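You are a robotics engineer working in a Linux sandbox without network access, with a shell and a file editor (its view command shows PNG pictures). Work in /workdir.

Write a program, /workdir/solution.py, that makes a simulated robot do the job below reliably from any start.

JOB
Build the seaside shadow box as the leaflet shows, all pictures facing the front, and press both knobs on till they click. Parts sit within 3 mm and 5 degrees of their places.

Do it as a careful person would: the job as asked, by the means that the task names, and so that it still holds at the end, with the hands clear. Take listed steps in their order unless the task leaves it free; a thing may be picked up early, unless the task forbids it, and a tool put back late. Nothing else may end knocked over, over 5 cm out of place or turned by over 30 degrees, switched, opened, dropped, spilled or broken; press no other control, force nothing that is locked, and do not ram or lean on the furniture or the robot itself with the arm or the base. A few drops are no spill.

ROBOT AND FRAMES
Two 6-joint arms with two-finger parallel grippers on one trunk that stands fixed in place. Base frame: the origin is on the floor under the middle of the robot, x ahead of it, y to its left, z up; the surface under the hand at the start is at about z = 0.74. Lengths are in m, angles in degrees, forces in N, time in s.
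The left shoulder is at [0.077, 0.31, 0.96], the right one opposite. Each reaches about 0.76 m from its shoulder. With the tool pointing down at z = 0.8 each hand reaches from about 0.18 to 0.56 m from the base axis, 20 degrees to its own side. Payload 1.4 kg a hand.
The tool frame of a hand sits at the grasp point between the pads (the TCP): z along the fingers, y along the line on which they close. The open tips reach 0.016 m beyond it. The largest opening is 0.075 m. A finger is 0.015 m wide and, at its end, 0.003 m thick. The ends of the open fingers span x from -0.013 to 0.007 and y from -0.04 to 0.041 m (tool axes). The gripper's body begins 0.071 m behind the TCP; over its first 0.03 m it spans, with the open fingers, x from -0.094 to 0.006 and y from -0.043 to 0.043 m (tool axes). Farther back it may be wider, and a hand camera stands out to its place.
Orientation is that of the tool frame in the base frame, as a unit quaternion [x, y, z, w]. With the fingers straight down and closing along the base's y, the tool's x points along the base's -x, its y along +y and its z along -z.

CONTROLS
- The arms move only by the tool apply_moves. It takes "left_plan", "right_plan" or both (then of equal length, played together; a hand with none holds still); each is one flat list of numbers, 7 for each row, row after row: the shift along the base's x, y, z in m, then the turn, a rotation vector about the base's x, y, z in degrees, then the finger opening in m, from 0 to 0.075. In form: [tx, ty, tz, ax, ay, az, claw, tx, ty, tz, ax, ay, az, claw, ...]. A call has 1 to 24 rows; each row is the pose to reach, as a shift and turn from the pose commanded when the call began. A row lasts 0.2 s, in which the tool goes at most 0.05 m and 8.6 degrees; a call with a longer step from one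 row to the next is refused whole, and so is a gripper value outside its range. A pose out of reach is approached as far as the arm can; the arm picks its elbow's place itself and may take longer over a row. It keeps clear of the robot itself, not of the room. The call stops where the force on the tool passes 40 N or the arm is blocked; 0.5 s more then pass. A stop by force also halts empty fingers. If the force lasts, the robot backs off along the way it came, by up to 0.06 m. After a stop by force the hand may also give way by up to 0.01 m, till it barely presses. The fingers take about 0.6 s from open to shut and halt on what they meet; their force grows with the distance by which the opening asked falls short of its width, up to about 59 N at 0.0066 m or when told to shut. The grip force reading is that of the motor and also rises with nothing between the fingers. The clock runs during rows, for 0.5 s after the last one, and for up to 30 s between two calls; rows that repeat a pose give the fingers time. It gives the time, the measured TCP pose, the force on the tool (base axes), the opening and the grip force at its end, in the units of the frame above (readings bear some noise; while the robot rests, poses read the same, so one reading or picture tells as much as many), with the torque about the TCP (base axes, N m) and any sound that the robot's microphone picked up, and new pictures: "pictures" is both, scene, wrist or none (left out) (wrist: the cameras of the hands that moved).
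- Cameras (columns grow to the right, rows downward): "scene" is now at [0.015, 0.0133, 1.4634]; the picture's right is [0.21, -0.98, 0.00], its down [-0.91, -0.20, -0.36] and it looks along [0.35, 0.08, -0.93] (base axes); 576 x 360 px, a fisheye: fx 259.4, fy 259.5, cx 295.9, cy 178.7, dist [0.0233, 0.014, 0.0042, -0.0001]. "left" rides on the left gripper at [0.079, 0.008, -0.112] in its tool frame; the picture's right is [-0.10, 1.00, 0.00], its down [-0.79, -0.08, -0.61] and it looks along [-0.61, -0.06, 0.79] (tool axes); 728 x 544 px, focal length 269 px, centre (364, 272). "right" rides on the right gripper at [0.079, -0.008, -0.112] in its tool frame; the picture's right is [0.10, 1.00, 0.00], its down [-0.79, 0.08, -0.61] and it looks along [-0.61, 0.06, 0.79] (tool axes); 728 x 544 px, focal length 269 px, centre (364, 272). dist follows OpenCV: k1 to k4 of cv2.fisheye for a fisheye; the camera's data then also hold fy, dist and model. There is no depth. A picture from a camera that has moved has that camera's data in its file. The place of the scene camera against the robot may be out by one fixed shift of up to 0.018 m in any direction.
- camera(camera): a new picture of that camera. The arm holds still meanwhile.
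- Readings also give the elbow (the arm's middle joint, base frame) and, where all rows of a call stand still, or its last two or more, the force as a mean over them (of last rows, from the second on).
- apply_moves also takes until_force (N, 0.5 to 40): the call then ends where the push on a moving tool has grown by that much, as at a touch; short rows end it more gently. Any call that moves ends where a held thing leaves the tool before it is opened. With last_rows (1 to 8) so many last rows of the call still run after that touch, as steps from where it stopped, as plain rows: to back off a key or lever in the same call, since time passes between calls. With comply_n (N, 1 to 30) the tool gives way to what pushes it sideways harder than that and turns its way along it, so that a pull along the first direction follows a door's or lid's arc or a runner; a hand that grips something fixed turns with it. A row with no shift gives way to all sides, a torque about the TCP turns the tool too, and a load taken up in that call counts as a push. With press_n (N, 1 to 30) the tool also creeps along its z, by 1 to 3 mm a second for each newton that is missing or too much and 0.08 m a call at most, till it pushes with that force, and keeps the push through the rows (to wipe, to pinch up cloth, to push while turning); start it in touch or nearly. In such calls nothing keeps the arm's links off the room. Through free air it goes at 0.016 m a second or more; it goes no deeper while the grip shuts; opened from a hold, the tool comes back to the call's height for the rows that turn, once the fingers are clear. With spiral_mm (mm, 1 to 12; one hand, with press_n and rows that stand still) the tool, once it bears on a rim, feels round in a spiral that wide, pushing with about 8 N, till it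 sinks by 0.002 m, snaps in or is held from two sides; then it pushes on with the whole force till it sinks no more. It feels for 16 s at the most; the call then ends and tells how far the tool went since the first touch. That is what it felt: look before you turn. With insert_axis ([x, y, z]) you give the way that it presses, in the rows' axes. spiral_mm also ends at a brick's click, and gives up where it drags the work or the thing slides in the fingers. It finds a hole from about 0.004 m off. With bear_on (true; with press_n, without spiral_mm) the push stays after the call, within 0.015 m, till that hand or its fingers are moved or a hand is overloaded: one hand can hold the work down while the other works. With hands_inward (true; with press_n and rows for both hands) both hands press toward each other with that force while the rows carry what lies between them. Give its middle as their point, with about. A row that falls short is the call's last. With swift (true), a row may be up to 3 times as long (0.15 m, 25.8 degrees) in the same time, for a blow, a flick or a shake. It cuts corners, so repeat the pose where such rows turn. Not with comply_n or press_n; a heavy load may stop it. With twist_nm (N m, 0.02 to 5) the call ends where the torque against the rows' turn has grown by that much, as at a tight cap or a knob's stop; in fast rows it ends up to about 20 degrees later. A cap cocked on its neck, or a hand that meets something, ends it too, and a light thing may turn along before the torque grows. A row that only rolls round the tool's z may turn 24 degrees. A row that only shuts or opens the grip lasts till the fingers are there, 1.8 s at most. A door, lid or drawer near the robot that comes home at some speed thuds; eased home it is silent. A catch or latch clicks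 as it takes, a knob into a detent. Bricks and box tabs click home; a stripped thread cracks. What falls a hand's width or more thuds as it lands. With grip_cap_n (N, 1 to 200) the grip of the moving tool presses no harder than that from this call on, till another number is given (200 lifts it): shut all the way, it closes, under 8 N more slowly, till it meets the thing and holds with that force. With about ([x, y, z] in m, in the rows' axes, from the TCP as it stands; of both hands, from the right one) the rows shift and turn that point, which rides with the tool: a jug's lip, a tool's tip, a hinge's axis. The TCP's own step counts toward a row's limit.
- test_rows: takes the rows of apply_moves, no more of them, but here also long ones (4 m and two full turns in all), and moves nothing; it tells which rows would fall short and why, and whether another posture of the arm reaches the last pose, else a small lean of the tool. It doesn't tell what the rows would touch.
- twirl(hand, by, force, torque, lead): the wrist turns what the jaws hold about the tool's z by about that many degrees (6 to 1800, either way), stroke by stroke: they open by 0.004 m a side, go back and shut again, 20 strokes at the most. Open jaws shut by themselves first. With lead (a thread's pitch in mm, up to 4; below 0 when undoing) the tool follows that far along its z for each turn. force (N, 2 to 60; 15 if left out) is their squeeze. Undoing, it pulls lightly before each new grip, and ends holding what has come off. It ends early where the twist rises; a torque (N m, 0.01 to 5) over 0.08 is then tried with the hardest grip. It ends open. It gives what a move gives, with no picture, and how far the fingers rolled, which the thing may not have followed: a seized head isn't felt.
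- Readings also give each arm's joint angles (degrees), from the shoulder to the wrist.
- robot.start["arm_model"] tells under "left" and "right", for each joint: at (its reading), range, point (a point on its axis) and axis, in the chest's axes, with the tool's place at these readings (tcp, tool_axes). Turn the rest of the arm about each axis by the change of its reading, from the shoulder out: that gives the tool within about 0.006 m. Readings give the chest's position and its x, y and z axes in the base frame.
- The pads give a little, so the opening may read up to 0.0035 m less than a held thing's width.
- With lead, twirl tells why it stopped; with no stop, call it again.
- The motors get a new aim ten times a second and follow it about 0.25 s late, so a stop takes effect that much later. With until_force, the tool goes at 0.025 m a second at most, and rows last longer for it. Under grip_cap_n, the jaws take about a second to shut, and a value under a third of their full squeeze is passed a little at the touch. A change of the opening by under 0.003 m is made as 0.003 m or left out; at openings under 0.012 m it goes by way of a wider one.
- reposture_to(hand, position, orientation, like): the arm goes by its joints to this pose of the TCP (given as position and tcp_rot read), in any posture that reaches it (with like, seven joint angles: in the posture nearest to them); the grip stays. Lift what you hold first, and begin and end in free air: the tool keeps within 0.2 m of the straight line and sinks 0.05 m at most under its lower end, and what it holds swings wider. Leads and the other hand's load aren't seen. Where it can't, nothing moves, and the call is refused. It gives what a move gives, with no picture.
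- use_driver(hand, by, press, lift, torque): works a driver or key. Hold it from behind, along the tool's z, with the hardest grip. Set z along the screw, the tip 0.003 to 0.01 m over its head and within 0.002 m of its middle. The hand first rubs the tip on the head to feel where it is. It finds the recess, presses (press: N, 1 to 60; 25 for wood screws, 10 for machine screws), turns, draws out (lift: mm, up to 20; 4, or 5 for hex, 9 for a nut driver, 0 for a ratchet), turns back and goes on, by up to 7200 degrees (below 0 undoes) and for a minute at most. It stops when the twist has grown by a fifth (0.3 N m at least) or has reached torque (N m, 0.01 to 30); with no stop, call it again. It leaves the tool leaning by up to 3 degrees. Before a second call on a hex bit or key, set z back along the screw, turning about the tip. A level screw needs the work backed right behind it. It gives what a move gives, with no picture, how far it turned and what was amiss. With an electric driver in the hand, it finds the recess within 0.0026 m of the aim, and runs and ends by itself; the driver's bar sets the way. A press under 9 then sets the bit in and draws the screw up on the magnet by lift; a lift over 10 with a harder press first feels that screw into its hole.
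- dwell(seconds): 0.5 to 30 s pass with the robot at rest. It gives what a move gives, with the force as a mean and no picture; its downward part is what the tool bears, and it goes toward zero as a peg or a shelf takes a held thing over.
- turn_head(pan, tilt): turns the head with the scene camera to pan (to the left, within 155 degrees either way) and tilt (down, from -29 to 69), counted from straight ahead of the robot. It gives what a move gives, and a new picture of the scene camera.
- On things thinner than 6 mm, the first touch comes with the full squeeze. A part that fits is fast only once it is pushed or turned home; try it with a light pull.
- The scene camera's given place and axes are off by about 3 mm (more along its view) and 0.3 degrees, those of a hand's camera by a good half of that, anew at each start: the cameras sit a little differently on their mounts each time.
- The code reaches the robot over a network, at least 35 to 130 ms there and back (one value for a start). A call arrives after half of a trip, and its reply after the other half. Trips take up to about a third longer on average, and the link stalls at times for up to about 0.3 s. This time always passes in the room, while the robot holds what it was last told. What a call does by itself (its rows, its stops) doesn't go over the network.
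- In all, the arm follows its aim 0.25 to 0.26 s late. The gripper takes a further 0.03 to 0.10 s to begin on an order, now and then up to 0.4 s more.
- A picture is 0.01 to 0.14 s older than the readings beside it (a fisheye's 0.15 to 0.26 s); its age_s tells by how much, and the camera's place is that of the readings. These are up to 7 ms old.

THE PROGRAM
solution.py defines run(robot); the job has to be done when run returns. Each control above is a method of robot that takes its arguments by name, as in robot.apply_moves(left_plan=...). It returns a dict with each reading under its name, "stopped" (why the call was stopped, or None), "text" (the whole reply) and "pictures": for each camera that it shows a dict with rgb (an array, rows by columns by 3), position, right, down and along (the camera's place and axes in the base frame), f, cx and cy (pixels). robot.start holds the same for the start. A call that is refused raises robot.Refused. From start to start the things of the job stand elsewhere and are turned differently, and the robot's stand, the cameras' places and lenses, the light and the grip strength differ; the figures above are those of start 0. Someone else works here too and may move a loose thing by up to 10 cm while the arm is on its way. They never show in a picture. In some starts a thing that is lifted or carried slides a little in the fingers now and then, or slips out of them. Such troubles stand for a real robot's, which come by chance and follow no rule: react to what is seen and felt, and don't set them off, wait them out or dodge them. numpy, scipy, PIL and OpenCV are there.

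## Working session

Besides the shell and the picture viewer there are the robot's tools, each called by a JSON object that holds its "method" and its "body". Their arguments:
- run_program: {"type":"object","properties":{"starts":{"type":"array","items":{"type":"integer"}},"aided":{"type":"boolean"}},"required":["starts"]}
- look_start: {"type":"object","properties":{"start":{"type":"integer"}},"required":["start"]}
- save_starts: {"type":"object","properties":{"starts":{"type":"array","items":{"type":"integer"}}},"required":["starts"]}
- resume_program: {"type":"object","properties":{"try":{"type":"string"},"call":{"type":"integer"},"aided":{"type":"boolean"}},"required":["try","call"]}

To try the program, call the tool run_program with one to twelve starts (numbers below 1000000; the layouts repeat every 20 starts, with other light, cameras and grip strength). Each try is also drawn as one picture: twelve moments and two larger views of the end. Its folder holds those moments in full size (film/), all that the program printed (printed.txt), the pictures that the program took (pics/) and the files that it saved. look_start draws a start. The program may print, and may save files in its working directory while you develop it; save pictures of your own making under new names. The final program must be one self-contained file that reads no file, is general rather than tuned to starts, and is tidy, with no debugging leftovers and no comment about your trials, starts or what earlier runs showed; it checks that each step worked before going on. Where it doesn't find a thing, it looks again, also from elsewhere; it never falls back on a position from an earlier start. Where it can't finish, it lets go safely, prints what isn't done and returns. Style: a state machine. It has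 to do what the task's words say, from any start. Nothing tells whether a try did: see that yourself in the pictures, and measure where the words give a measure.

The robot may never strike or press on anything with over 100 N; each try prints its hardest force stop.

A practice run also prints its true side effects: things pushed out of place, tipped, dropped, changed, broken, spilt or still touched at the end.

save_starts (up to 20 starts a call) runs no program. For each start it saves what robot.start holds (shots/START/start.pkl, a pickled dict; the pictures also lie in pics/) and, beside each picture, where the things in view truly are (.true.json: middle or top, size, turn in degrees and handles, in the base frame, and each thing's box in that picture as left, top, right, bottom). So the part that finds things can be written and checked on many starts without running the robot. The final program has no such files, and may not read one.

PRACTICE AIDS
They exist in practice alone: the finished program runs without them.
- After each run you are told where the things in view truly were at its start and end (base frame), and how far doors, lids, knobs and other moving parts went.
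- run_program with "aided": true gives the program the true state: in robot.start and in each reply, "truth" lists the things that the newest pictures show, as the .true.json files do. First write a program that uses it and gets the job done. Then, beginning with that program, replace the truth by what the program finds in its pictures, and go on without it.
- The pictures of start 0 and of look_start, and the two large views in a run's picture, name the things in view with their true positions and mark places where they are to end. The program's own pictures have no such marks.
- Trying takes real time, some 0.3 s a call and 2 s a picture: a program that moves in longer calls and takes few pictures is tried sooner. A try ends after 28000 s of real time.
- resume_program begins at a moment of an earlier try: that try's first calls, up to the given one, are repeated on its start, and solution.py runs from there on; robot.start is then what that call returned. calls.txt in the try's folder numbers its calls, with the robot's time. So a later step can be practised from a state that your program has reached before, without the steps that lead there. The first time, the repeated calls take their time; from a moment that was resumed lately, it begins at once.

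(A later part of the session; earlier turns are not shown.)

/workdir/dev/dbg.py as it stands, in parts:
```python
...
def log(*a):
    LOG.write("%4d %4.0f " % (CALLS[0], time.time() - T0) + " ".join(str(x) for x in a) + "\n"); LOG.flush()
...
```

{"method": "run_program", "body": {"starts": [223,224,225,226,227,228,229,230], "aided": true}}

```text
start 223: the program ran to its end; ended at 1404 s after 522 calls; force stops 0; side effects: none; picture: runs/045_start223/film.png
truly, at the start (base frame, m): shadow box frame middle [0.444, -0.122, 0.8], turned -64.0 degrees; surf cutout middle [0.292, 0.251, 0.76], turned -89.0 degrees; beach hut cutout middle [0.295, 0.104, 0.77], turned -89.0 degrees; boat cutout middle [0.35, 0.105, 0.778], turned -89.0 degrees; wave cutout middle [0.347, 0.252, 0.765], turned -89.0 degrees; pier cutout middle [0.407, 0.266, 0.778], turned -89.0 degrees; lighthouse cutout middle [0.41, 0.096, 0.791], turned -89.0 degrees; big wheel cutout middle [0.409, 0.176, 0.791], turned -89.0 degrees; striped side panel middle [0.482, 0.259, 0.792], turned -89.0 degrees; striped side panel middle [0.485, 0.127, 0.792], turned -89.0 degrees; sky panel middle [0.474, -0.415, 0.792], turned -92.0 degrees; clear pane middle [0.419, -0.413, 0.792], turned -92.0 degrees; top frame middle [0.26, -0.4, 0.768], turned -23.0 degrees; corner knob middle [0.297, -0.55, 0.756], turned 101.0 degrees; corner knob middle [0.349, -0.563, 0.756], turned 125.0 degrees; cutout board middle [0.398, 0.191, 0.75], turned -89.0 degrees
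truly, at the end (base frame, m): shadow box frame middle [0.275, -0.072, 0.8], turned -91.0 degrees; surf cutout middle [0.239, -0.071, 0.766], turned -91.0 degrees; beach hut cutout middle [0.259, -0.035, 0.776], turned -91.0 degrees; boat cutout middle [0.257, -0.109, 0.784], turned -91.0 degrees; wave cutout middle [0.276, -0.072, 0.771], turned -91.0 degrees; pier cutout middle [0.292, -0.04, 0.784], turned -91.0 degrees; lighthouse cutout middle [0.291, -0.12, 0.797], turned -91.0 degrees; big wheel cutout middle [0.307, -0.077, 0.797], turned -91.0 degrees; striped side panel middle [0.273, -0.155, 0.798], turned 179.0 degrees; striped side panel middle [0.277, 0.01, 0.798], turned -1.0 degrees; sky panel middle [0.408, -0.254, 0.747], turned -93.0 degrees; clear pane middle [0.307, -0.052, 0.828], turned -165.0 degrees; top frame middle [0.26, -0.4, 0.768], turned -23.0 degrees; corner knob middle [0.297, -0.55, 0.756], turned 101.0 degrees; corner knob middle [0.349, -0.563, 0.756], turned 125.0 degrees; panel board middle [0.358, -0.441, 0.75], turned -92.0 degrees
Trouble: injected drop.
Trouble: injected drop.
Trouble: injected drop.
Trouble: the fallen sky cannot be gripped.
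Not done: sky, pane, top frame, front knob, back knob.
Trouble: injected drop.
Trouble: the dropped pane is not in sight.
Not done: pane, top frame, front knob, back knob.
left: 4 real 1680 s

start 224: the program ran to its end; ended at 1416 s after 546 calls; force stops 0; side effects: sb pane on the floor; picture: runs/045_start224/film.png
truly, at the start (base frame, m): shadow box frame middle [0.462, 0.087, 0.8], turned -83.0 degrees; surf cutout middle [0.344, 0.413, 0.76], turned -91.0 degrees; beach hut cutout middle [0.341, 0.266, 0.77], turned -91.0 degrees; boat cutout middle [0.396, 0.265, 0.778], turned -91.0 degrees; wave cutout middle [0.399, 0.412, 0.765], turned -91.0 degrees; pier cutout middle [0.459, 0.423, 0.778], turned -91.0 degrees; lighthouse cutout middle [0.456, 0.253, 0.791], turned -91.0 degrees; big wheel cutout middle [0.458, 0.333, 0.791], turned -91.0 degrees; striped side panel middle [0.534, 0.413, 0.792], turned -91.0 degrees; striped side panel middle [0.531, 0.281, 0.792], turned -91.0 degrees; sky panel middle [0.521, -0.202, 0.792], turned -91.0 degrees; clear pane middle [0.466, -0.201, 0.792], turned -91.0 degrees; top frame middle [0.298, -0.136, 0.764], turned -105.0 degrees; corner knob middle [0.318, -0.333, 0.756], turned -91.0 degrees; corner knob middle [0.383, -0.335, 0.756], turned -91.0 degrees; panel board middle [0.405, -0.23, 0.75], turned -91.0 degrees
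truly, at the end (base frame, m): shadow box frame middle [0.33, 0.059, 0.8], turned -105.0 degrees; surf cutout middle [0.295, 0.068, 0.766], turned -105.0 degrees; beach hut cutout middle [0.337, 0.165, 0.75], turned 163.0 degrees; boat cutout middle [0.301, 0.027, 0.784], turned -105.0 degrees; wave cutout middle [0.332, 0.058, 0.772], turned -105.0 degrees; pier cutout middle [0.354, 0.086, 0.784], turned -105.0 degrees; lighthouse cutout middle [0.334, 0.008, 0.797], turned -105.0 degrees; big wheel cutout middle [0.361, 0.046, 0.797], turned -105.0 degrees; striped side panel middle [0.309, -0.021, 0.798], turned 165.0 degrees; striped side panel middle [0.461, 0.181, 0.747], turned -32.0 degrees; sky panel middle [0.384, 0.044, 0.798], turned -105.0 degrees; top frame middle [0.298, -0.136, 0.764], turned -105.0 degrees; corner knob middle [0.318, -0.333, 0.756], turned -91.0 degrees; corner knob middle [0.383, -0.335, 0.756], turned -91.0 degrees; red tape gun middle [0.449, -0.577, 0.769], turned 0.0 degrees; cutout board middle [0.449, 0.351, 0.75], turned -91.0 degrees
Trouble: injected drop.
Trouble: the fallen left side panel cannot be gripped.
Not done: left side panel, right side panel, sky, pane, top frame, front knob, back knob.
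Trouble: injected drop.
Trouble: injected drop.
Trouble: injected drop.
Trouble: the dropped pane is not in sight.
Not done: pane, top frame, front knob, back knob.
left: 4 real 1744 s

start 225: the program ran to its end; ended at 1795 s after 779 calls; force stops 0; side effects: none; picture: runs/045_start225/film.png
truly, at the start (base frame, m): shadow box frame middle [0.423, -0.071, 0.8], turned 174.0 degrees; surf cutout middle [0.279, 0.316, 0.76], turned -91.0 degrees; beach hut cutout middle [0.277, 0.169, 0.77], turned -91.0 degrees; boat cutout middle [0.332, 0.168, 0.778], turned -91.0 degrees; wave cutout middle [0.334, 0.315, 0.765], turned -91.0 degrees; pier cutout middle [0.394, 0.328, 0.778], turned -91.0 degrees; lighthouse cutout middle [0.392, 0.158, 0.791], turned -91.0 degrees; big wheel cutout middle [0.393, 0.238, 0.791], turned -91.0 degrees; striped side panel middle [0.469, 0.318, 0.792], turned -91.0 degrees; striped side panel middle [0.467, 0.186, 0.792], turned -91.0 degrees; sky panel middle [0.501, -0.283, 0.792], turned -84.0 degrees; clear pane middle [0.447, -0.289, 0.792], turned -84.0 degrees; top frame middle [0.251, -0.322, 0.763], turned 96.0 degrees; corner knob middle [0.304, -0.456, 0.756], turned -33.0 degrees; corner knob middle [0.38, -0.431, 0.756], turned -84.0 degrees; cutout board middle [0.383, 0.253, 0.75], turned -91.0 degrees
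truly, at the end (base frame, m): shadow box frame middle [0.35, 0.011, 0.8], turned 37.0 degrees; surf cutout middle [0.371, -0.017, 0.766], turned 37.0 degrees; beach hut cutout middle [0.331, -0.025, 0.776], turned 37.0 degrees; boat cutout middle [0.392, 0.018, 0.784], turned 37.0 degrees; wave cutout middle [0.35, 0.011, 0.772], turned 37.0 degrees; pier cutout middle [0.315, 0.005, 0.784], turned 37.0 degrees; lighthouse cutout middle [0.378, 0.054, 0.797], turned 37.0 degrees; big wheel cutout middle [0.333, 0.04, 0.797], turned 37.0 degrees; striped side panel middle [0.416, 0.06, 0.798], turned -53.0 degrees; striped side panel middle [0.284, -0.039, 0.798], turned 127.0 degrees; sky panel middle [0.317, 0.056, 0.798], turned 37.0 degrees; clear pane middle [0.384, -0.032, 0.802], turned 74.0 degrees; top frame middle [0.252, -0.324, 0.763], turned 95.0 degrees; corner knob middle [0.38, -0.433, 0.756], turned -85.0 degrees; panel board middle [0.39, -0.327, 0.75], turned -85.0 degrees; cutout board middle [0.383, 0.254, 0.75], turned -91.0 degrees
Trouble: injected drop.
Trouble: injected drop.
Trouble: injected drop.
Trouble: injected drop.
Trouble: the pane does not sit right.
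Trouble: the pane does not sit right.
Trouble: the fingers closed to 0.0 mm on the box.
Trouble: the fingers closed to 0.0 mm on the box.
Trouble: the fingers closed to 0.0 mm on the box.
left: 4 real 1907 s

start 226: the program ran to its end; ended at 1166 s after 474 calls; force stops 7, the hardest at 40 N; side effects: none; picture: runs/045_start226/film.png
truly, at the start (base frame, m): shadow box frame middle [0.512, -0.172, 0.8], turned 32.0 degrees; surf cutout middle [0.377, 0.203, 0.76], turned -88.0 degrees; beach hut cutout middle [0.383, 0.056, 0.77], turned -88.0 degrees; boat cutout middle [0.438, 0.059, 0.778], turned -88.0 degrees; wave cutout middle [0.432, 0.205, 0.765], turned -88.0 degrees; pier cutout middle [0.491, 0.221, 0.778], turned -88.0 degrees; lighthouse cutout middle [0.498, 0.051, 0.791], turned -88.0 degrees; big wheel cutout middle [0.495, 0.131, 0.791], turned -88.0 degrees; striped side panel middle [0.567, 0.215, 0.792], turned -88.0 degrees; striped side panel middle [0.572, 0.083, 0.792], turned -88.0 degrees; sky panel middle [0.584, -0.405, 0.792], turned -88.0 degrees; clear pane middle [0.529, -0.407, 0.792], turned -88.0 degrees; top frame middle [0.38, -0.392, 0.766], turned -177.0 degrees; corner knob middle [0.395, -0.567, 0.756], turned 34.0 degrees; corner knob middle [0.437, -0.558, 0.756], turned 23.0 degrees; panel board middle [0.47, -0.439, 0.75], turned -88.0 degrees
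truly, at the end (base frame, m): shadow box frame middle [0.387, -0.088, 0.8], turned 0.0 degrees; surf cutout middle [0.388, -0.124, 0.766], turned 0.0 degrees; beach hut cutout middle [0.352, -0.105, 0.776], turned 0.0 degrees; wave cutout middle [0.388, -0.087, 0.771], turned 0.0 degrees; pier cutout middle [0.355, -0.069, 0.784], turned 0.0 degrees; striped side panel middle [0.597, 0.193, 0.756], turned -84.0 degrees; striped side panel middle [0.348, 0.063, 0.753], turned -163.0 degrees; sky panel middle [0.573, -0.15, 0.742], turned -51.0 degrees; clear pane middle [0.535, -0.254, 0.747], turned -50.0 degrees; top frame middle [0.38, -0.392, 0.766], turned -177.0 degrees; corner knob middle [0.395, -0.567, 0.756], turned 34.0 degrees; corner knob middle [0.437, -0.558, 0.756], turned 23.0 degrees; panel board middle [0.47, -0.439, 0.75], turned -88.0 degrees
Trouble: injected drop.
Trouble: the fallen left side panel cannot be gripped.
Not done: left side panel, right side panel, sky, pane, top frame, front knob, back knob.
Trouble: injected drop.
Trouble: the left arm was stopped: stopped in row 21 (left hand): the force on the tool passed its limit at 40 N (the readings are from after the stop); the commanded pose is now the measured one.
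Trouble: the left arm was stopped: stopped in row 15 (left hand): the force on the tool passed its limit at 40 N (the readings are from after the stop); the commanded pose is now the measured one.
Trouble: the left arm was stopped: stopped in row 16 (left hand): the force on the tool passed its limit at 40 N (the readings are from after the stop); the commanded pose is now the measured one.
Trouble: the left arm was stopped: stopped in row 13 (left hand): the force on the tool passed its limit at 40 N (the readings are from after the stop); the commanded pose is now the measured one.
Trouble: the left arm was stopped: stopped in row 15 (left hand): the force on the tool passed its limit at 40 N (the readings are from after the stop); the commanded pose is now the measured one.
Trouble: the left arm was stopped: stopped in row 8 (left hand): the force on the tool passed its limit at 40 N (the readings are from after the stop); the commanded pose is now the measured one.
Trouble: the left arm was stopped: stopped in row 7 (left hand): the force on the tool passed its limit at 40 N (the readings are from after the stop); the commanded pose is now the measured one.
Not done: right side panel, sky, pane, top frame, front knob, back knob.
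Trouble: injected drop.
Trouble: the fallen sky cannot be gripped.
Not done: sky, pane, top frame, front knob, back knob.
Trouble: injected drop.
Trouble: the fallen pane cannot be gripped.
Not done: pane, top frame, front knob, back knob.
left: 4 real 1112 s

start 227: the program ran to its end; ended at 1391 s after 533 calls; force stops 0; side effects: none; picture: runs/045_start227/film.png
truly, at the start (base frame, m): shadow box frame middle [0.385, -0.056, 0.8], turned 139.0 degrees; surf cutout middle [0.233, 0.314, 0.76], turned -87.0 degrees; beach hut cutout middle [0.24, 0.167, 0.77], turned -87.0 degrees; boat cutout middle [0.295, 0.17, 0.778], turned -87.0 degrees; wave cutout middle [0.288, 0.316, 0.765], turned -87.0 degrees; pier cutout middle [0.347, 0.332, 0.778], turned -87.0 degrees; lighthouse cutout middle [0.355, 0.162, 0.791], turned -87.0 degrees; big wheel cutout middle [0.351, 0.242, 0.791], turned -87.0 degrees; striped side panel middle [0.422, 0.327, 0.792], turned -87.0 degrees; striped side panel middle [0.429, 0.195, 0.792], turned -87.0 degrees; sky panel middle [0.433, -0.337, 0.792], turned -83.0 degrees; clear pane middle [0.379, -0.343, 0.792], turned -83.0 degrees; top frame middle [0.238, -0.275, 0.761], turned 172.0 degrees; corner knob middle [0.276, -0.491, 0.756], turned -63.0 degrees; corner knob middle [0.315, -0.487, 0.756], turned -83.0 degrees; cutout board middle [0.341, 0.257, 0.75], turned -87.0 degrees
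truly, at the end (base frame, m): shadow box frame middle [0.287, -0.026, 0.8], turned 89.0 degrees; surf cutout middle [0.323, -0.026, 0.766], turned 89.0 degrees; beach hut cutout middle [0.303, -0.062, 0.776], turned 89.0 degrees; boat cutout middle [0.307, 0.012, 0.784], turned 89.0 degrees; wave cutout middle [0.286, -0.025, 0.771], turned 89.0 degrees; pier cutout middle [0.267, -0.057, 0.784], turned 89.0 degrees; lighthouse cutout middle [0.312, 0.085, 0.742], turned -96.0 degrees; big wheel cutout middle [0.253, -0.021, 0.797], turned 89.0 degrees; striped side panel middle [0.288, 0.057, 0.798], turned 179.0 degrees; striped side panel middle [0.196, 0.106, 0.748], turned 143.0 degrees; sky panel middle [0.413, -0.165, 0.746], turned -33.0 degrees; clear pane middle [0.343, -0.027, 0.798], turned 89.0 degrees; top frame middle [0.238, -0.275, 0.761], turned 172.0 degrees; corner knob middle [0.276, -0.491, 0.756], turned -63.0 degrees; corner knob middle [0.315, -0.487, 0.756], turned -83.0 degrees; shadow box leaflet middle [0.617, -0.035, 0.873], turned -88.0 degrees
Trouble: injected drop.
Trouble: the dropped left side panel is not in sight.
Not done: left side panel, right side panel, sky, pane, top frame, front knob, back knob.
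Trouble: injected drop.
Trouble: injected drop.
Trouble: the fallen sky cannot be gripped.
Not done: sky, pane, top frame, front knob, back knob.
Trouble: injected drop.
left: 4 real 1627 s

start 228: the program ran to its end; ended at 1537 s after 642 calls; force stops 0; side effects: none; picture: runs/045_start228/film.png
truly, at the start (base frame, m): shadow box frame middle [0.475, 0.075, 0.8], turned -93.0 degrees; surf cutout middle [0.331, 0.394, 0.76], turned -92.0 degrees; beach hut cutout middle [0.326, 0.247, 0.77], turned -92.0 degrees; boat cutout middle [0.381, 0.245, 0.778], turned -92.0 degrees; wave cutout middle [0.386, 0.392, 0.765], turned -92.0 degrees; pier cutout middle [0.447, 0.403, 0.778], turned -92.0 degrees; lighthouse cutout middle [0.44, 0.233, 0.791], turned -92.0 degrees; big wheel cutout middle [0.443, 0.313, 0.791], turned -92.0 degrees; striped side panel middle [0.521, 0.391, 0.792], turned -92.0 degrees; striped side panel middle [0.516, 0.259, 0.792], turned -92.0 degrees; sky panel middle [0.557, -0.223, 0.792], turned -91.0 degrees; clear pane middle [0.502, -0.223, 0.792], turned -91.0 degrees; top frame middle [0.36, -0.192, 0.769], turned 129.0 degrees; corner knob middle [0.355, -0.356, 0.756], turned -91.0 degrees; corner knob middle [0.515, -0.339, 0.756], turned -171.0 degrees; cutout board middle [0.434, 0.328, 0.75], turned -92.0 degrees
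truly, at the end (base frame, m): shadow box frame middle [0.348, 0.06, 0.8], turned -97.0 degrees; surf cutout middle [0.313, 0.063, 0.766], turned -97.0 degrees; beach hut cutout middle [0.334, 0.097, 0.776], turned -97.0 degrees; boat cutout middle [0.327, 0.024, 0.784], turned -97.0 degrees; wave cutout middle [0.349, 0.059, 0.771], turned -97.0 degrees; pier cutout middle [0.371, 0.089, 0.784], turned -97.0 degrees; lighthouse cutout middle [0.366, 0.009, 0.797], turned -97.0 degrees; big wheel cutout middle [0.388, 0.051, 0.797], turned -97.0 degrees; striped side panel middle [0.339, -0.023, 0.798], turned 173.0 degrees; striped side panel middle [0.357, 0.141, 0.798], turned -7.0 degrees; sky panel middle [0.405, 0.053, 0.798], turned -97.0 degrees; clear pane middle [0.293, 0.066, 0.798], turned -97.0 degrees; top frame middle [0.358, -0.194, 0.769], turned 127.0 degrees; corner knob middle [0.355, -0.356, 0.756], turned -91.0 degrees; cutout board middle [0.434, 0.328, 0.75], turned -92.0 degrees; panel board middle [0.442, -0.252, 0.75], turned -91.0 degrees
truly, parts that move: brown carton left bottom flap turns from 90 (shut) to 0 (open) degrees: 0 at the start, 0 to 0 on the way, 0 at the end
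Trouble: injected drop.
Trouble: injected drop.
Trouble: injected drop.
Trouble: the sky does not sit right.
Trouble: injected drop.
left: 4 real 1610 s

start 229: the program ran to its end; ended at 1507 s after 587 calls; force stops 0; side effects: none; picture: runs/045_start229/film.png
truly, at the start (base frame, m): shadow box frame middle [0.456, -0.013, 0.8], turned -132.0 degrees; surf cutout middle [0.33, 0.399, 0.76], turned -89.0 degrees; beach hut cutout middle [0.332, 0.252, 0.77], turned -89.0 degrees; boat cutout middle [0.387, 0.253, 0.778], turned -89.0 degrees; wave cutout middle [0.385, 0.4, 0.765], turned -89.0 degrees; pier cutout middle [0.445, 0.413, 0.778], turned -89.0 degrees; lighthouse cutout middle [0.447, 0.243, 0.791], turned -89.0 degrees; big wheel cutout middle [0.446, 0.323, 0.791], turned -89.0 degrees; striped side panel middle [0.52, 0.405, 0.792], turned -89.0 degrees; striped side panel middle [0.522, 0.273, 0.792], turned -89.0 degrees; sky panel middle [0.539, -0.291, 0.792], turned -92.0 degrees; clear pane middle [0.484, -0.289, 0.792], turned -92.0 degrees; top frame middle [0.351, -0.221, 0.761], turned -179.0 degrees; corner knob middle [0.313, -0.416, 0.756], turned 60.0 degrees; corner knob middle [0.48, -0.417, 0.756], turned 9.0 degrees; cutout board middle [0.436, 0.338, 0.75], turned -89.0 degrees
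truly, at the end (base frame, m): shadow box frame middle [0.379, -0.008, 0.8], turned -128.0 degrees; surf cutout middle [0.351, 0.015, 0.766], turned -127.0 degrees; beach hut cutout middle [0.388, 0.031, 0.776], turned -127.0 degrees; boat cutout middle [0.343, -0.027, 0.784], turned -128.0 degrees; wave cutout middle [0.38, -0.009, 0.771], turned -128.0 degrees; pier cutout middle [0.414, 0.006, 0.784], turned -128.0 degrees; lighthouse cutout middle [0.366, -0.059, 0.797], turned -128.0 degrees; big wheel cutout middle [0.406, -0.033, 0.797], turned -128.0 degrees; striped side panel middle [0.518, 0.08, 0.742], turned -153.0 degrees; striped side panel middle [0.43, 0.057, 0.798], turned 142.0 degrees; sky panel middle [0.424, -0.042, 0.798], turned -128.0 degrees; clear pane middle [0.497, -0.07, 0.742], turned -113.0 degrees; top frame middle [0.351, -0.218, 0.761], turned 179.0 degrees; corner knob middle [0.314, -0.417, 0.756], turned 60.0 degrees; corner knob middle [0.481, -0.417, 0.756], turned 9.0 degrees; panel board middle [0.423, -0.317, 0.75], turned -92.0 degrees
Trouble: injected drop.
Trouble: injected drop.
Trouble: the fallen right side panel cannot be gripped.
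Not done: right side panel, sky, pane, top frame, front knob, back knob.
Trouble: injected drop.
Trouble: the fingers closed to 14.1 mm on the sky.
Trouble: the sky is not in sight.
Trouble: injected drop.
Trouble: the fallen pane cannot be gripped.
Not done: pane, top frame, front knob, back knob.
left: 4 real 1701 s

start 230: the program ran to its end; ended at 1408 s after 618 calls; force stops 0; side effects: none; picture: runs/045_start230/film.png
truly, at the start (base frame, m): shadow box frame middle [0.469, -0.1, 0.8], turned 57.0 degrees; surf cutout middle [0.373, 0.266, 0.76], turned -89.0 degrees; beach hut cutout middle [0.375, 0.119, 0.77], turned -89.0 degrees; boat cutout middle [0.43, 0.12, 0.778], turned -89.0 degrees; wave cutout middle [0.428, 0.267, 0.765], turned -89.0 degrees; pier cutout middle [0.488, 0.28, 0.778], turned -89.0 degrees; lighthouse cutout middle [0.49, 0.11, 0.791], turned -89.0 degrees; big wheel cutout middle [0.489, 0.19, 0.791], turned -89.0 degrees; striped side panel middle [0.563, 0.272, 0.792], turned -89.0 degrees; striped side panel middle [0.565, 0.14, 0.792], turned -89.0 degrees; sky panel middle [0.576, -0.397, 0.792], turned -88.0 degrees; clear pane middle [0.521, -0.398, 0.792], turned -88.0 degrees; top frame middle [0.4, -0.326, 0.761], turned 77.0 degrees; corner knob middle [0.379, -0.537, 0.756], turned -88.0 degrees; corner knob middle [0.489, -0.516, 0.756], turned 39.0 degrees; panel board middle [0.461, -0.43, 0.75], turned -88.0 degrees
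truly, at the end (base frame, m): shadow box frame middle [0.368, -0.056, 0.8], turned -1.0 degrees; surf cutout middle [0.367, -0.092, 0.766], turned -1.0 degrees; beach hut cutout middle [0.331, -0.073, 0.776], turned -1.0 degrees; boat cutout middle [0.406, -0.074, 0.784], turned -1.0 degrees; wave cutout middle [0.368, -0.056, 0.771], turned -1.0 degrees; pier cutout middle [0.337, -0.037, 0.784], turned -1.0 degrees; lighthouse cutout middle [0.416, -0.037, 0.797], turned -1.0 degrees; big wheel cutout middle [0.373, -0.02, 0.797], turned -1.0 degrees; striped side panel middle [0.45, -0.059, 0.798], turned -91.0 degrees; striped side panel middle [0.285, -0.054, 0.798], turned 89.0 degrees; sky panel middle [0.472, 0.046, 0.748], turned -16.0 degrees; clear pane middle [0.367, -0.113, 0.798], turned -1.0 degrees; top frame middle [0.389, -0.326, 0.761], turned 76.0 degrees; corner knob middle [0.367, -0.538, 0.756], turned -89.0 degrees; corner knob middle [0.477, -0.517, 0.756], turned 39.0 degrees; panel board middle [0.45, -0.431, 0.75], turned -89.0 degrees
Trouble: injected drop.
Trouble: injected drop.
Trouble: injected drop.
Trouble: the fallen sky cannot be gripped.
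Not done: sky, pane, top frame, front knob, back knob.
Trouble: injected drop.
left: 4 real 1418 s
```

```bash
cd /workdir; cat > dev/rs.sh <<'EOF'
#!/bin/bash
for d in runs/$1_start*; do echo "=== $d"; grep -E "DROP|FELL|RECOV|salvage|rummage (T|F)|TROUBLE|Traceback|STATE (hand_over|put_back|make_way)" $d/log.txt | grep -v injected | sed -e "s/'size.*'yaw'/'yaw'/" -e "s/'name': '[a-z ]*', //" -e "s/, 'box.*//" -e "s/'//g" | awk '/rummage False/{n++; next} /DROP/{printf "\n%s DROP %s %s:", $1, $4, $(NF-3); next} /FELL/{s=$0; sub(/.*centre: /,"",s); printf " fell %s", s; next} /rummage True/{s=$0; sub(/.*err/,"err",s); printf " [%d views %s]", n+1, s; n=0; next} /salvage/{s=$0; sub(/.*salvage/,"",s); printf "\n    %s salv%s", $1, s; next} /RECOV/{printf " RECOVERED"; next} {$2=""; printf " |%s", substr($0,1,60)}'; echo; done
EOF
chmod +x dev/rs.sh; dev/rs.sh 045
```

```text
=== runs/045_start223

301 DROP left 0.29: fell [0.415, 0.176, 0.758], yaw: -83.0, tilt: 80, foot_top_z: [0.747, 0.769]} [2 views err(10 -2 -0) y0.8 t79/80 35s]
    313 salv (left, (0 0 79), z(0.00 0.00 -1.00), clasp, None, skew 22, open 0.022) 2s |322  STATE make_way left side panel RECOVERED
391 DROP right 0.21: fell [0.514, 0.263, 0.755], yaw: -76.0, tilt: 103, foot_top_z: [0.741, 0.77]} [2 views err(10 -1 0) y-0.3 t77/103 21s]
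    403 salv (right, (-25 0 81), z(-0.34 0.00 -0.94), clasp, None, skew 12, open 0.026) 1s RECOVERED
463 DROP sky 0.56: fell [0.408, -0.254, 0.747], yaw: -93.0, tilt: 90, foot_top_z: [0.74, 0.753]} [2 views err(11 -3 -1) y0.4 t89/90 28s]
    475 salv None 1s |475  TROUBLE the fallen sky cannot be gripped
491 DROP pane 0.72: fell [0.307, -0.052, 0.828], yaw: -165.0, tilt: 90, foot_top_z: [0.753, 0.902]} |517  TROUBLE the dropped pane is not in sight
=== runs/045_start224

322 DROP left 0.82: fell [0.465, 0.172, 0.747], yaw: -27.0, tilt: 86, foot_top_z: [0.74, 0.753]} [2 views err(-1 -6 0) y-0.0 t85/86 24s]
    334 salv None 1s |334  TROUBLE the fallen left side panel cannot be gripped
351 DROP right 0.39: fell [0.546, 0.202, 0.755], yaw: -144.0, tilt: 105, foot_top_z: [0.741, 0.768]} [2 views err(0 -6 -1) y-0.1 t75/105 15s]
    363 salv (left, (13 0 79), z(0.00 0.00 -1.00), clasp, None, skew 12, open 0.020) 1s |372  STATE make_way right side panel RECOVERED
436 DROP sky 0.57: fell [0.488, -0.058, 0.79], yaw: -92.0, tilt: 4, foot_top_z: [0.74, 0.84]} [2 views err(-2 -8 -0) y-0.6 t4/4 64s]
    448 salv (right, (0 0 68), z(-0.26 0.00 -0.97), clasp, None, skew 0, open 0.024) 8s |456  STATE make_way sky RECOVERED
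517 DROP pane 0.84: fell [0.068, 0.303, 0.002], yaw: -36.0, tilt: 90, foot_top_z: [0.0, 0.004]} |542  TROUBLE the dropped pane is not in sight
=== runs/045_start225

307 DROP left 0.18: fell [0.467, 0.187, 0.792], yaw: -90.0, tilt: 0, foot_top_z: [0.747, 0.837]} [2 views err(3 1 -1) y-0.1 t1/0 34s] RECOVERED
373 DROP right 0.31: fell [0.388, 0.321, 0.758], yaw: -86.0, tilt: 101, foot_top_z: [0.747, 0.769]} [2 views err(3 1 -0) y-0.2 t80/101 13s]
    384 salv (left, (-41 0 78), z(0.94 0.00 0.34), clasp, 0.004, skew 22, open 0.017) 1s |393  STATE hand_over right side panel RECOVERED
454 DROP sky 0.65: fell [0.398, -0.156, 0.751], yaw: -116.0, tilt: 90, foot_top_z: [0.74, 0.761]} [2 views err(3 0 -1) y-0.5 t90/90 60s]
    466 salv (right, (65 0 45), z(-1.00 0.00 -0.00), clasp, 0.004, skew 22, open 0.014) 1s |481  STATE hand_over sky |497  STATE make_way sky RECOVERED
564 DROP pane 0.80: fell [0.309, -0.127, 0.765], yaw: -16.0, tilt: 58, foot_top_z: [0.739, 0.79]} [2 views err(4 1 -0) y0.5 t59/58 87s]
    576 salv (left, (0 0 81), z(0.34 0.00 -0.94), clasp, None, skew 32, open 0.025) 2s |711  TROUBLE the pane does not sit right |731  TROUBLE the pane does not sit right |745  TROUBLE the fingers closed to 0.0 mm on the box |761  TROUBLE the fingers closed to 0.0 mm on the box |776  TROUBLE the fingers closed to 0.0 mm on the box
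=== runs/045_start226

317 DROP left 0.79: fell [0.348, 0.063, 0.753], yaw: -163.0, tilt: 93, foot_top_z: [0.74, 0.766]} [2 views err(7 -13 -0) y0.4 t92/93 29s]
    329 salv None 3s |329  TROUBLE the fallen left side panel cannot be gripped
345 DROP right 0.37: fell [0.586, 0.224, 0.758], yaw: -88.0, tilt: 104, foot_top_z: [0.745, 0.77]} [2 views err(4 -1 -1) y0.2 t76/104 18s]
    356 salv (left, (0 0 79), z(0.00 0.00 -1.00), clasp, None, skew 12, open 0.026) 1s |364  STATE make_way right side panel |364  STATE put_back right side panel |367  TROUBLE the left arm was stopped: stopped in row 21 (le |372  STATE make_way right side panel |372  STATE put_back right side panel |375  TROUBLE the left arm was stopped: stopped in row 15 (le |380  STATE make_way right side panel |380  STATE put_back right side panel |383  TROUBLE the left arm was stopped: stopped in row 16 (le |389  STATE make_way right side panel |389  STATE put_back right side panel |392  TROUBLE the left arm was stopped: stopped in row 13 (le |397  STATE make_way right side panel |397  STATE put_back right side panel |400  TROUBLE the left arm was stopped: stopped in row 15 (le |402  STATE put_back right side panel |404  TROUBLE the left arm was stopped: stopped in row 8 (lef |406  STATE put_back right side panel |409  TROUBLE the left arm was stopped: stopped in row 7 (lef
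430 DROP sky 0.53: fell [0.573, -0.15, 0.742], yaw: -51.0, tilt: 90, foot_top_z: [0.74, 0.744]} [2 views err(5 -3 1) y-0.1 t89/90 57s]
    442 salv None 2s |442  TROUBLE the fallen sky cannot be gripped
458 DROP pane 0.51: fell [0.535, -0.254, 0.747], yaw: -50.0, tilt: 92, foot_top_z: [0.74, 0.754]} [2 views err(4 -2 -1) y-0.1 t91/92 41s]
    470 salv None 1s |470  TROUBLE the fallen pane cannot be gripped
=== runs/045_start227

302 DROP left 0.74: fell [0.307, 0.081, 0.787], yaw: -19.0, tilt: 84, foot_top_z: [0.74, 0.834]} |328  TROUBLE the dropped left side panel is not in sight
343 DROP right 0.42: fell [0.445, 0.19, 0.759], yaw: -131.0, tilt: 100, foot_top_z: [0.741, 0.777]} [8 views err(0 -1 -1) y0.3 t80/100 43s]
    355 salv (left, (25 0 79), z(0.00 0.00 -1.00), clasp, None, skew 22, open 0.028) 2s |364  STATE make_way right side panel RECOVERED
438 DROP sky 0.41: fell [0.413, -0.165, 0.746], yaw: -33.0, tilt: 92, foot_top_z: [0.74, 0.753]} [2 views err(0 -0 -0) y0.2 t92/92 44s]
    450 salv None 1s |450  TROUBLE the fallen sky cannot be gripped
467 DROP pane 0.35: fell [0.434, -0.278, 0.761], yaw: -71.0, tilt: 103, foot_top_z: [0.745, 0.777]} [2 views err(0 -1 -2) y0.4 t103/103 76s]
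    478 salv (right, (0 0 11), z(-0.00 0.00 1.00), clasp, 0.004, skew 22, open 0.022) 2s |486  STATE hand_over pane RECOVERED
=== runs/045_start228

291 DROP left 0.11: fell [0.518, 0.259, 0.793], yaw: -92.0, tilt: 2, foot_top_z: [0.747, 0.838]} [2 views err(2 -3 -1) y-0.6 t2/2 14s] RECOVERED
354 DROP right 0.22: fell [0.454, 0.384, 0.758], yaw: -94.0, tilt: 79, foot_top_z: [0.747, 0.769]} [2 views err(3 -2 -1) y-0.5 t79/79 21s]
    365 salv (left, (0 0 79), z(0.00 0.00 -1.00), clasp, None, skew 22, open 0.022) 1s |374  STATE make_way right side panel RECOVERED
437 DROP sky 0.65: fell [0.423, -0.109, 0.8], yaw: -160.0, tilt: 24, foot_top_z: [0.739, 0.86]} [2 views err(-0 -3 -0) y-0.1 t23/24 61s]
    449 salv (left, (0 0 68), z(-0.26 0.00 -0.97), clasp, None, skew 0, open 0.024) 10s |462  STATE make_way sky |517  TROUBLE the sky does not sit right RECOVERED
571 DROP pane 0.46: fell [0.511, -0.154, 0.761], yaw: -93.0, tilt: 90, foot_top_z: [0.759, 0.763]} [2 views err(0 -3 -1) y-0.4 t90/90 81s]
    583 salv (left, (-65 0 34), z(1.00 0.00 -0.00), clasp, 0.004, skew 22, open 0.028) 2s |592  STATE hand_over pane RECOVERED
=== runs/045_start229

330 DROP left 0.36: fell [0.445, 0.34, 0.758], yaw: -164.0, tilt: 90, foot_top_z: [0.756, 0.76]} [2 views err(6 1 0) y-0.1 t90/90 19s]
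    342 salv (left, (-25 0 81), z(0.34 0.00 -0.94), clasp, None, skew 32, open 0.017) 2s RECOVERED
400 DROP right 0.63: fell [0.518, 0.08, 0.742], yaw: -153.0, tilt: 90, foot_top_z: [0.74, 0.744]} [2 views err(6 0 0) y-0.3 t90/90 16s]
    412 salv None 0s |412  TROUBLE the fallen right side panel cannot be gripped
426 DROP sky 0.38: fell [0.509, -0.276, 0.786], yaw: -92.0, tilt: 32, foot_top_z: [0.747, 0.826]} [3 views err(11 -17 6) y-0.8 t41/32 88s]
    439 salv (right, (43 0 79), z(0.00 0.00 -1.00), clasp, None, skew 0, open 0.024) 7s |456  TROUBLE the fingers closed to 14.1 mm on the sky fell [0.51, -0.276, 0.786], yaw: -92.0, tilt: 32, foot_top_z: [0.747, 0.826]} [3 views err(5 -1 -1) y-1.3 t33/32 53s]
    471 salv (right, (-15 0 67), z(0.00 0.00 -1.00), clasp, None, skew 0, open 0.024) 10s |476  TROUBLE the sky is not in sight fell [0.51, -0.276, 0.786], yaw: -92.0, tilt: 32, foot_top_z: [0.747, 0.826]} [3 views err(3 -1 4) y-0.6 t33/32 74s]
    491 salv (left, (-67 0 56), z(0.94 0.00 -0.34), clasp, 0.004, skew 0, open 0.024) 13s |504  STATE hand_over sky RECOVERED
571 DROP pane 0.60: fell [0.497, -0.07, 0.742], yaw: -113.0, tilt: 90, foot_top_z: [0.74, 0.744]} [2 views err(7 -2 0) y-0.1 t90/90 14s]
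    583 salv None 0s |583  TROUBLE the fallen pane cannot be gripped
=== runs/045_start230

324 DROP left 0.75: fell [0.335, 0.047, 0.757], yaw: -121.0, tilt: 90, foot_top_z: [0.753, 0.761]} [2 views err(-1 6 -1) y0.3 t90/90 32s]
    336 salv (left, (-38 0 8), z(0.64 0.00 0.77), clasp, 0.004, skew 22, open 0.015) 1s |345  STATE hand_over left side panel RECOVERED
405 DROP right 0.29: fell [0.51, 0.259, 0.758], yaw: -89.0, tilt: 79, foot_top_z: [0.747, 0.768]} [2 views err(-0 6 -0) y0.4 t79/79 18s]
    417 salv (right, (41 0 67), z(-0.94 0.00 0.34), clasp, 0.004, skew 32, open 0.017) 0s |434  STATE hand_over right side panel RECOVERED
524 DROP sky 0.70: fell [0.472, 0.046, 0.748], yaw: -16.0, tilt: 85, foot_top_z: [0.74, 0.755]} [2 views err(-0 6 0) y-0.3 t85/85 36s]
    536 salv None 1s |536  TROUBLE the fallen sky cannot be gripped
549 DROP pane 0.25: fell [0.553, -0.398, 0.761], yaw: -88.0, tilt: 90, foot_top_z: [0.759, 0.763]} [2 views err(2 5 0) y-0.2 t90/90 43s]
    560 salv (right, (-67 0 34), z(0.94 0.00 0.34), clasp, 0.004, skew 22, open 0.017) 1s |570  STATE hand_over pane RECOVERED
```

```bash
cd /workdir && awk '$1>=356 && $1<=376' runs/045_start226/log.txt | cut -c1-200; echo; awk '$1>=576 && $1<=731' runs/045_start225/log.txt | grep -vE "look#|settle|push" | cut -c1-170 | head -70
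```

```text
 356  712   look#101L cutout board  500:0.61:0.83 d2.6 (-1.9 -0.1 0.3)(-0.1 0.2 0.0) err(4 -1 -1) y0.2 t0/0 BAD:big wheel 106:0.32
 356  730     rummage True 27.7/2 right side panel at (0.590 0.223 0.757) yaw-88 tilt76 err(4 -1 -1) y0.2 t76/104 18s
 356  730 STATE retrieve right side panel 
 356  731     salvage ('left', '(0 0 79)', 'z(0.00 0.00 -1.00)', 'clasp', None, 'skew 12', 'open 0.026') 1s
 358  739   reach left (0.502 0.218 0.791) (0.5 1.1 -0.5)(-0.1 -0.1 0.2) q (26 43 142 -72 116 -75) off (-0.4 0.6 -0.6 4.6 -0.8 -2.6) w26.0
 359  741   look#102L cutout board  500:0.75:0.75 d3.1 (0.7 -0.7 -0.4)(-0.1 0.1 0.3) err(4 -1 -1) y0.3 t0/0 
 359  741     spot right side panel 500:0.96 d4.1 (-0.5 0.5 2.2)(0.6 0.5 0.0) err(3 -1 -0) y0.6 t77/104 => (-314.5 158.7 -5.1)(76.8 2.1 2.1)
 359  741   settle 0 (1.1 -0.3 2.0)(0.4 0.7 0.3) -> (1.1 -0.3 2.0)(0.4 0.7 0.3)
 360  743   glide (-0.6 -2.3 -0.4)(-0.4 0.4 -0.2) w26.0 F(-0.9 0.6 1.2) T(-0.02 -0.04 0.04)
 361  745   look#103L cutout board  500:0.35:0.35/500:0.71:0.71 d2.1 (-1.6 1.1 -1.3)(0.7 0.2 0.3) err(5 -1 -1) y0.2 t0/0 
 361  745     spot right side panel 500:0.93 d1.2 (-0.1 -0.8 -0.1)(-0.6 -0.1 0.2) err(3 -1 -0) y0.6 t76/104 => (-314.6 158.6 -5.7)(76.3 1.9 2.1)
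 362  746   settle 1 (-2.9 -2.4 -2.9)(-0.3 0.7 -0.1) -> (0.8 -0.5 -1.3)(0.5 0.8 0.0)
 363  747   jaws 3.0 (-1.0 9.1 1.2)(-2.0 -0.1 -0.1) F(0.0 0.0 0.8) T(0.07 -0.07 -0.01)
 364  750   glide (0.4 0.6 -0.5)(0.1 -0.2 0.2) w2.9 F(1.3 -0.7 -2.7) T(0.02 -0.02 0.01)
 364  750 STATE make_way right side panel 
 364  750 STATE put_back right side panel 
 366  757    TEXT ['stopped in row 21 (left hand): the force on the tool passed its limit at 40 N (the readings are from after the stop); the commanded pose is now the measured one']
 367  758 TROUBLE the left arm was stopped: stopped in row 21 (left hand): the force on the tool passed its limit at 40 N (the readings are from after the stop); the commanded pose is now the measured
 367  758 STATE recover right side panel 
 368  759   jaws 2.9 (0.1 0.0 -0.1)(0.0 -0.0 -0.0) F(4.7 -1.5 -0.3) T(0.02 0.03 0.05)
 369  760   jaws 33.8 (-0.0 0.2 0.0)(-0.1 -0.1 0.0) F(-0.2 0.2 -0.0) T(-0.03 0.01 0.01)
 369  760 STATE survey right side panel 
 371  766   reach left (0.186 0.480 0.990) (-0.3 2.9 -9.4)(-1.3 0.4 0.0) q (-57 -5 104 76 92 0) off (-0.3 0.6 -0.6 4.6 -0.9 -2.5) w2.9
 372  768 STATE make_way right side panel 
 372  768 STATE put_back right side panel 
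 374  774    TEXT ['stopped in row 15 (left hand): the force on the tool passed its limit at 40 N (the readings are from after the stop); the commanded pose is now the measured one']
 375  775 TROUBLE the left arm was stopped: stopped in row 15 (left hand): the force on the tool passed its limit at 40 N (the readings are from after the stop); the commanded pose is now the measured
 375  775 STATE recover right side panel 
 376  776   jaws 2.9 (-0.0 -0.0 -0.0)(0.1 -0.1 0.1) F(5.3 -0.8 -0.0) T(0.01 0.01 0.00)

 576 1502     rummage True 17.0/2 pane at (0.313 -0.126 0.765) yaw-15 tilt59 err(4 1 -0) y0.5 t59/58 87s
 576 1502 STATE retrieve pane 
 576 1505     salvage ('left', '(0 0 81)', 'z(0.34 0.00 -0.94)', 'clasp', None, 'skew 32', 'open 0.025') 2s
 576 1505   reach left (0.312 -0.066 0.834) NO WAY
 578 1522   reach right (0.186 -0.480 0.990) (-1.2 1.0 -1.4)(0.2 0.3 -0.1) q (-56 -1 103 79 89 0) off (0.5 -0.2 0.3 -0.6 1.5 -0.8) w12.0
 580 1527   reach left (0.312 -0.066 0.834) (2.1 0.4 0.3)(0.2 -0.3 0.1) q (48 28 109 14 80 49) off (-0.4 0.3 0.1 0.1 -1.3 0.7) w25.1
 581 1529     spot pane 500:0.82 d4.7 (-0.8 1.1 0.0)(0.5 0.4 0.2) err(3 1 -1) y0.3 t58/58 => (-9.1 -64.2 -11.7)(-58.0 7.8 -13.4)
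 582 1531   glide (1.1 1.6 -5.4)(0.2 -0.0 -0.0) w25.0 F(-0.8 1.8 3.1) T(0.10 -0.04 0.05)
 583 1534     spot pane 500:0.76 d1.1 (0.5 0.2 -0.3)(0.0 -0.2 -0.2) err(4 1 -1) y0.4 t58/58 => (-8.7 -64.4 -12.1)(-58.0 7.5 -13.5)
 590 1543   jaws 5.4 (2.5 -10.8 1.9)(3.8 1.3 1.0) F(-4.3 6.3 9.1) T(-0.36 -0.17 0.00)
 592 1552   glide (-1.2 -6.5 14.7)(-0.5 -0.5 0.3) w3.0 F(-0.4 0.0 -3.1) T(0.01 -0.01 0.02)
 592 1552 STATE carry pane 
 594 1558   reach left (0.306 -0.098 0.981) (-2.4 7.0 15.8)(-0.5 -0.7 0.5) q (61 49 36 84 107 57) off (-0.4 0.3 0.1 0.3 -1.1 0.5) w3.0
 597 1566   reach right (0.335 -0.220 0.860) (1.4 0.4 0.9)(0.2 -0.2 0.1) q (-1 19 116 47 57 -9) off (0.4 -0.2 0.3 -0.6 1.5 -0.8) w12.0
 598 1570     spot pane 0:0.00 d13.3 (0.0 0.0 0.0)(0.0 0.0 0.0) err(2 1 -1) y0.3 t1/6 => (-1.6 -8.2 112.2)(0.5 0.8 0.2)
 599 1574   reach right (0.304 -0.222 0.860) (-0.3 -0.7 -0.2)(-0.3 -0.3 -0.2) q (-3 7 131 37 58 6) off (0.4 -0.2 0.3 -0.8 1.4 -1.0) w12.0
 600 1577     spot pane 0:0.00 d12.4 (0.0 0.0 0.0)(0.0 0.0 0.0) err(2 1 -1) y0.3 t1/6 => (-1.6 -8.2 112.2)(0.5 0.8 0.2)
 601 1581   reach right (0.325 -0.257 0.908) (-0.0 -0.4 0.4)(0.1 -0.1 0.4) q (-3 14 108 63 67 -10) off (0.4 -0.2 0.3 -0.8 1.3 -1.1) w12.0
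 602 1586     spot pane 0:0.00 d11.5 (0.0 0.0 0.0)(0.0 0.0 0.0) err(2 2 0) y0.3 t1/6 => (-1.5 -8.4 112.0)(0.4 0.8 0.2)
 603 1592   reach right (0.186 -0.480 0.990) (-0.5 -0.4 -0.5)(0.3 -0.1 0.2) q (-56 -1 103 79 89 1) off (0.4 -0.2 0.3 -1.0 1.2 -1.0) w12.0
 604 1593     spot pane 0:0.00 d10.0 (0.0 0.0 0.0)(0.0 0.0 0.0) err(2 2 0) y0.2 t1/6 => (-1.6 -8.6 112.0)(0.4 0.7 0.2)
 604 1594 STATE insert pane in hand (-1.2 0.1 2.1)(-0.4 -0.9 -0.0) eyes 1
 608 1597   glide (-0.1 3.4 5.0)(0.2 -0.3 0.2) w3.0 F(1.4 -3.8 -0.3) T(-0.02 0.02 0.03)
 611 1601     spot pane 0:0.00 d10.0 (0.0 0.0 0.0)(0.0 0.0 0.0) err(1 2 -1) y0.8 t0/7 => (-1.5 -1.8 93.2)(0.2 0.2 -0.2)
 618 1606    down (-0.6 0.4 86.0)(0.8 0.3 -0.2) F(-3.6 6.7 -2.8) T(-0.03 0.00 -0.03)
 619 1607    down (0.6 -1.3 81.8)(-0.8 -0.5 0.1) F(0.4 -3.5 2.6) T(0.05 -0.05 0.02)
 620 1608    down (1.1 -1.3 80.5)(-0.5 -0.6 -0.1) F(-2.4 2.0 4.1) T(0.05 -0.19 0.06)
 623 1615    relax (-8.6 0.9 75.9)(0.8 1.4 -0.4) F(-1.4 2.4 -1.3) T(-0.02 0.02 -0.02)
 623 1615   lowered (0, 0) h75.9
 624 1618     spot pane 0:0.00 d10.5 (0.0 0.0 0.0)(0.0 0.0 0.0) err(-3 3 0) y0.4 t2/14 => (-8.8 0.8 76.1)(0.9 1.4 -0.1)
 625 1619   glide (-0.2 0.2 2.9)(0.0 -0.0 0.0) w3.0 F(-2.6 3.8 -2.3) T(0.02 -0.05 -0.03)
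 627 1622     spot pane 0:0.00 d10.5 (0.0 0.0 0.0)(0.0 0.0 0.0) err(-3 3 -0) y0.7 t0/15 => (0.5 -1.8 97.6)(0.1 0.3 0.2)
 632 1627    down (-1.5 0.8 88.3)(0.2 0.2 0.1) F(1.6 -3.2 0.4) T(0.00 -0.01 0.03)
 634 1632    down (-2.0 1.5 73.7)(-0.5 -0.3 -0.0) F(0.2 0.1 2.9) T(0.07 -0.07 0.00)
 635 1633    down (-2.0 0.7 72.5)(-0.4 -0.3 -0.1) F(-2.9 3.6 4.8) T(0.09 -0.18 0.07)
 638 1641    relax (-11.1 2.7 66.5)(1.1 1.8 -0.6) F(-0.6 0.9 -1.2) T(0.00 0.02 0.05)
 638 1641   lowered (0, 0) h66.5
 639 1643     spot pane 0:0.00 d11.0 (0.0 0.0 0.0)(0.0 0.0 0.0) err(-9 4 -1) y0.9 t2/21 => (-11.6 2.8 66.2)(1.1 1.7 -0.7)
 640 1645   glide (-0.1 -0.2 1.7)(-0.1 0.1 -0.1) w3.0 F(-2.2 3.8 -2.2) T(0.02 0.02 -0.01)
 642 1647     spot pane 0:0.00 d11.0 (0.0 0.0 0.0)(0.0 0.0 0.0) err(-9 4 -1) y0.6 t1/22 => (0.4 -1.3 95.9)(0.2 0.5 -0.0)
 649 1653    down (-0.7 1.9 88.4)(0.2 0.2 -0.0) F(1.0 -1.6 -0.2) T(0.00 0.03 -0.01)
 651 1658    relax (-4.3 6.2 74.7)(1.5 1.0 0.0) F(1.1 -1.6 0.1) T(0.03 0.03 -0.02)
 651 1658   lowered (0, 1.2) h74.7
 652 1660     spot pane 0:0.00 d11.4 (0.0 0.0 0.0)(0.0 0.0 0.0) err(-9 4 -0) y0.7 t2/22 => (-4.0 6.7 74.4)(1.6 1.0 0.1)
 653 1662   glide (-0.3 -0.0 2.1)(-0.1 -0.1 -0.0) w3.0 F(-2.2 4.6 -2.3) T(-0.03 -0.02 -0.01)
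 655 1664     spot pane 0:0.00 d11.4 (0.0 0.0 0.0)(0.0 0.0 0.0) err(-10 3 -1) y0.7 t1/23 => (-1.1 2.2 93.9)(0.4 0.4 0.1)
 662 1670    down (0.4 -0.7 90.0)(0.4 0.1 -0.0) F(0.4 1.3 -0.1) T(0.01 0.05 0.02)
 664 1675    down (-1.0 0.9 67.3)(-0.1 -0.3 -0.0) F(1.5 -3.6 1.0) T(0.03 0.04 0.00)
 665 1676    down (-0.2 1.4 65.7)(0.2 -0.4 0.0) F(-3.2 4.0 4.0) T(0.07 -0.25 0.10)
 666 1677    down (-0.6 0.5 65.3)(0.4 -0.4 -0.0) F(-3.5 2.8 4.4) T(0.08 -0.27 0.10)
 669 1685    down (-6.4 2.3 57.4)(0.6 0.2 -0.5) F(-0.9 0.3 4.9) T(0.04 -0.11 -0.02)
 670 1686    down (-6.4 1.9 56.9)(0.6 0.4 -0.5) F(-3.8 2.4 5.1) T(0.08 -0.25 0.06)
 674 1700    down (-6.9 1.8 54.2)(1.2 0.2 -0.4) F(-2.3 1.4 5.3) T(0.10 -0.08 0.03)
 679 1717    relax (-7.5 0.9 54.3)(0.6 0.6 -0.6) F(-1.1 2.7 -2.0) T(-0.02 0.03 0.00)
 679 1717   lowered (0, -1.2) h54.3
 680 1719     spot pane 0:0.00 d11.9 (0.0 0.0 0.0)(0.0 0.0 0.0) err(-18 4 -3) y1.0 t1/34 => (-9.0 1.4 54.3)(0.6 0.5 -1.0)
 681 1720    down (-7.7 1.4 53.1)(0.7 0.6 -0.6) F(-5.8 4.9 4.4) T(0.07 -0.30 0.05)
 684 1728    down (-8.9 -0.2 50.3)(-0.1 0.6 -0.6) F(-1.7 -1.6 4.7) T(0.10 -0.28 0.14)
 685 1728    down (-6.9 -0.0 49.3)(0.3 0.2 -0.4) F(-4.3 4.2 4.3) T(0.06 -0.28 0.07)
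 689 1740    down (-8.1 0.7 38.1)(0.6 0.4 -0.3) F(-2.9 -3.3 3.6) T(0.04 -0.34 0.11)
 690 1741    down (-8.2 0.8 37.6)(0.9 0.6 -0.3) F(-5.8 5.0 4.4) T(0.03 -0.30 0.11)
 694 1753    down (-17.4 1.1 32.1)(1.0 2.1 -0.5) F(-6.7 5.4 3.1) T(0.04 -0.12 0.18)
 695 1755    down (-16.7 0.1 32.7)(-0.1 1.8 -0.8) F(-0.7 -3.0 6.7) T(0.14 0.17 0.07)
 700 1772    relax (-17.9 -0.5 33.4)(0.6 2.2 -0.6) F(-1.3 0.9 -0.1) T(-0.06 -0.02 0.04)
 700 1772   lowered (2, 0) h33.4
 701 1774     spot pane 0:0.00 d12.3 (0.0 0.0 0.0)(0.0 0.0 0.0) err(-28 3 -9) y0.4 t2/46 => (-22.4 0.2 33.0)(0.5 2.1 -1.0)
 702 1775    down (-20.2 1.5 31.9)(0.7 2.1 -0.8) F(-6.3 1.9 5.0) T(0.04 -0.26 0.17)
 707 1791    relax (-21.2 0.3 33.1)(0.9 2.4 -0.9) F(-0.1 0.3 -0.4) T(-0.02 -0.01 0.07)
 707 1791   lowered (-2, 0) h33.1
 708 1793     spot pane 0:0.00 d12.7 (0.0 0.0 0.0)(0.0 0.0 0.0) err(-27 3 -9) y0.5 t3/46 => (-23.1 0.4 33.0)(0.8 2.5 -0.9)
```

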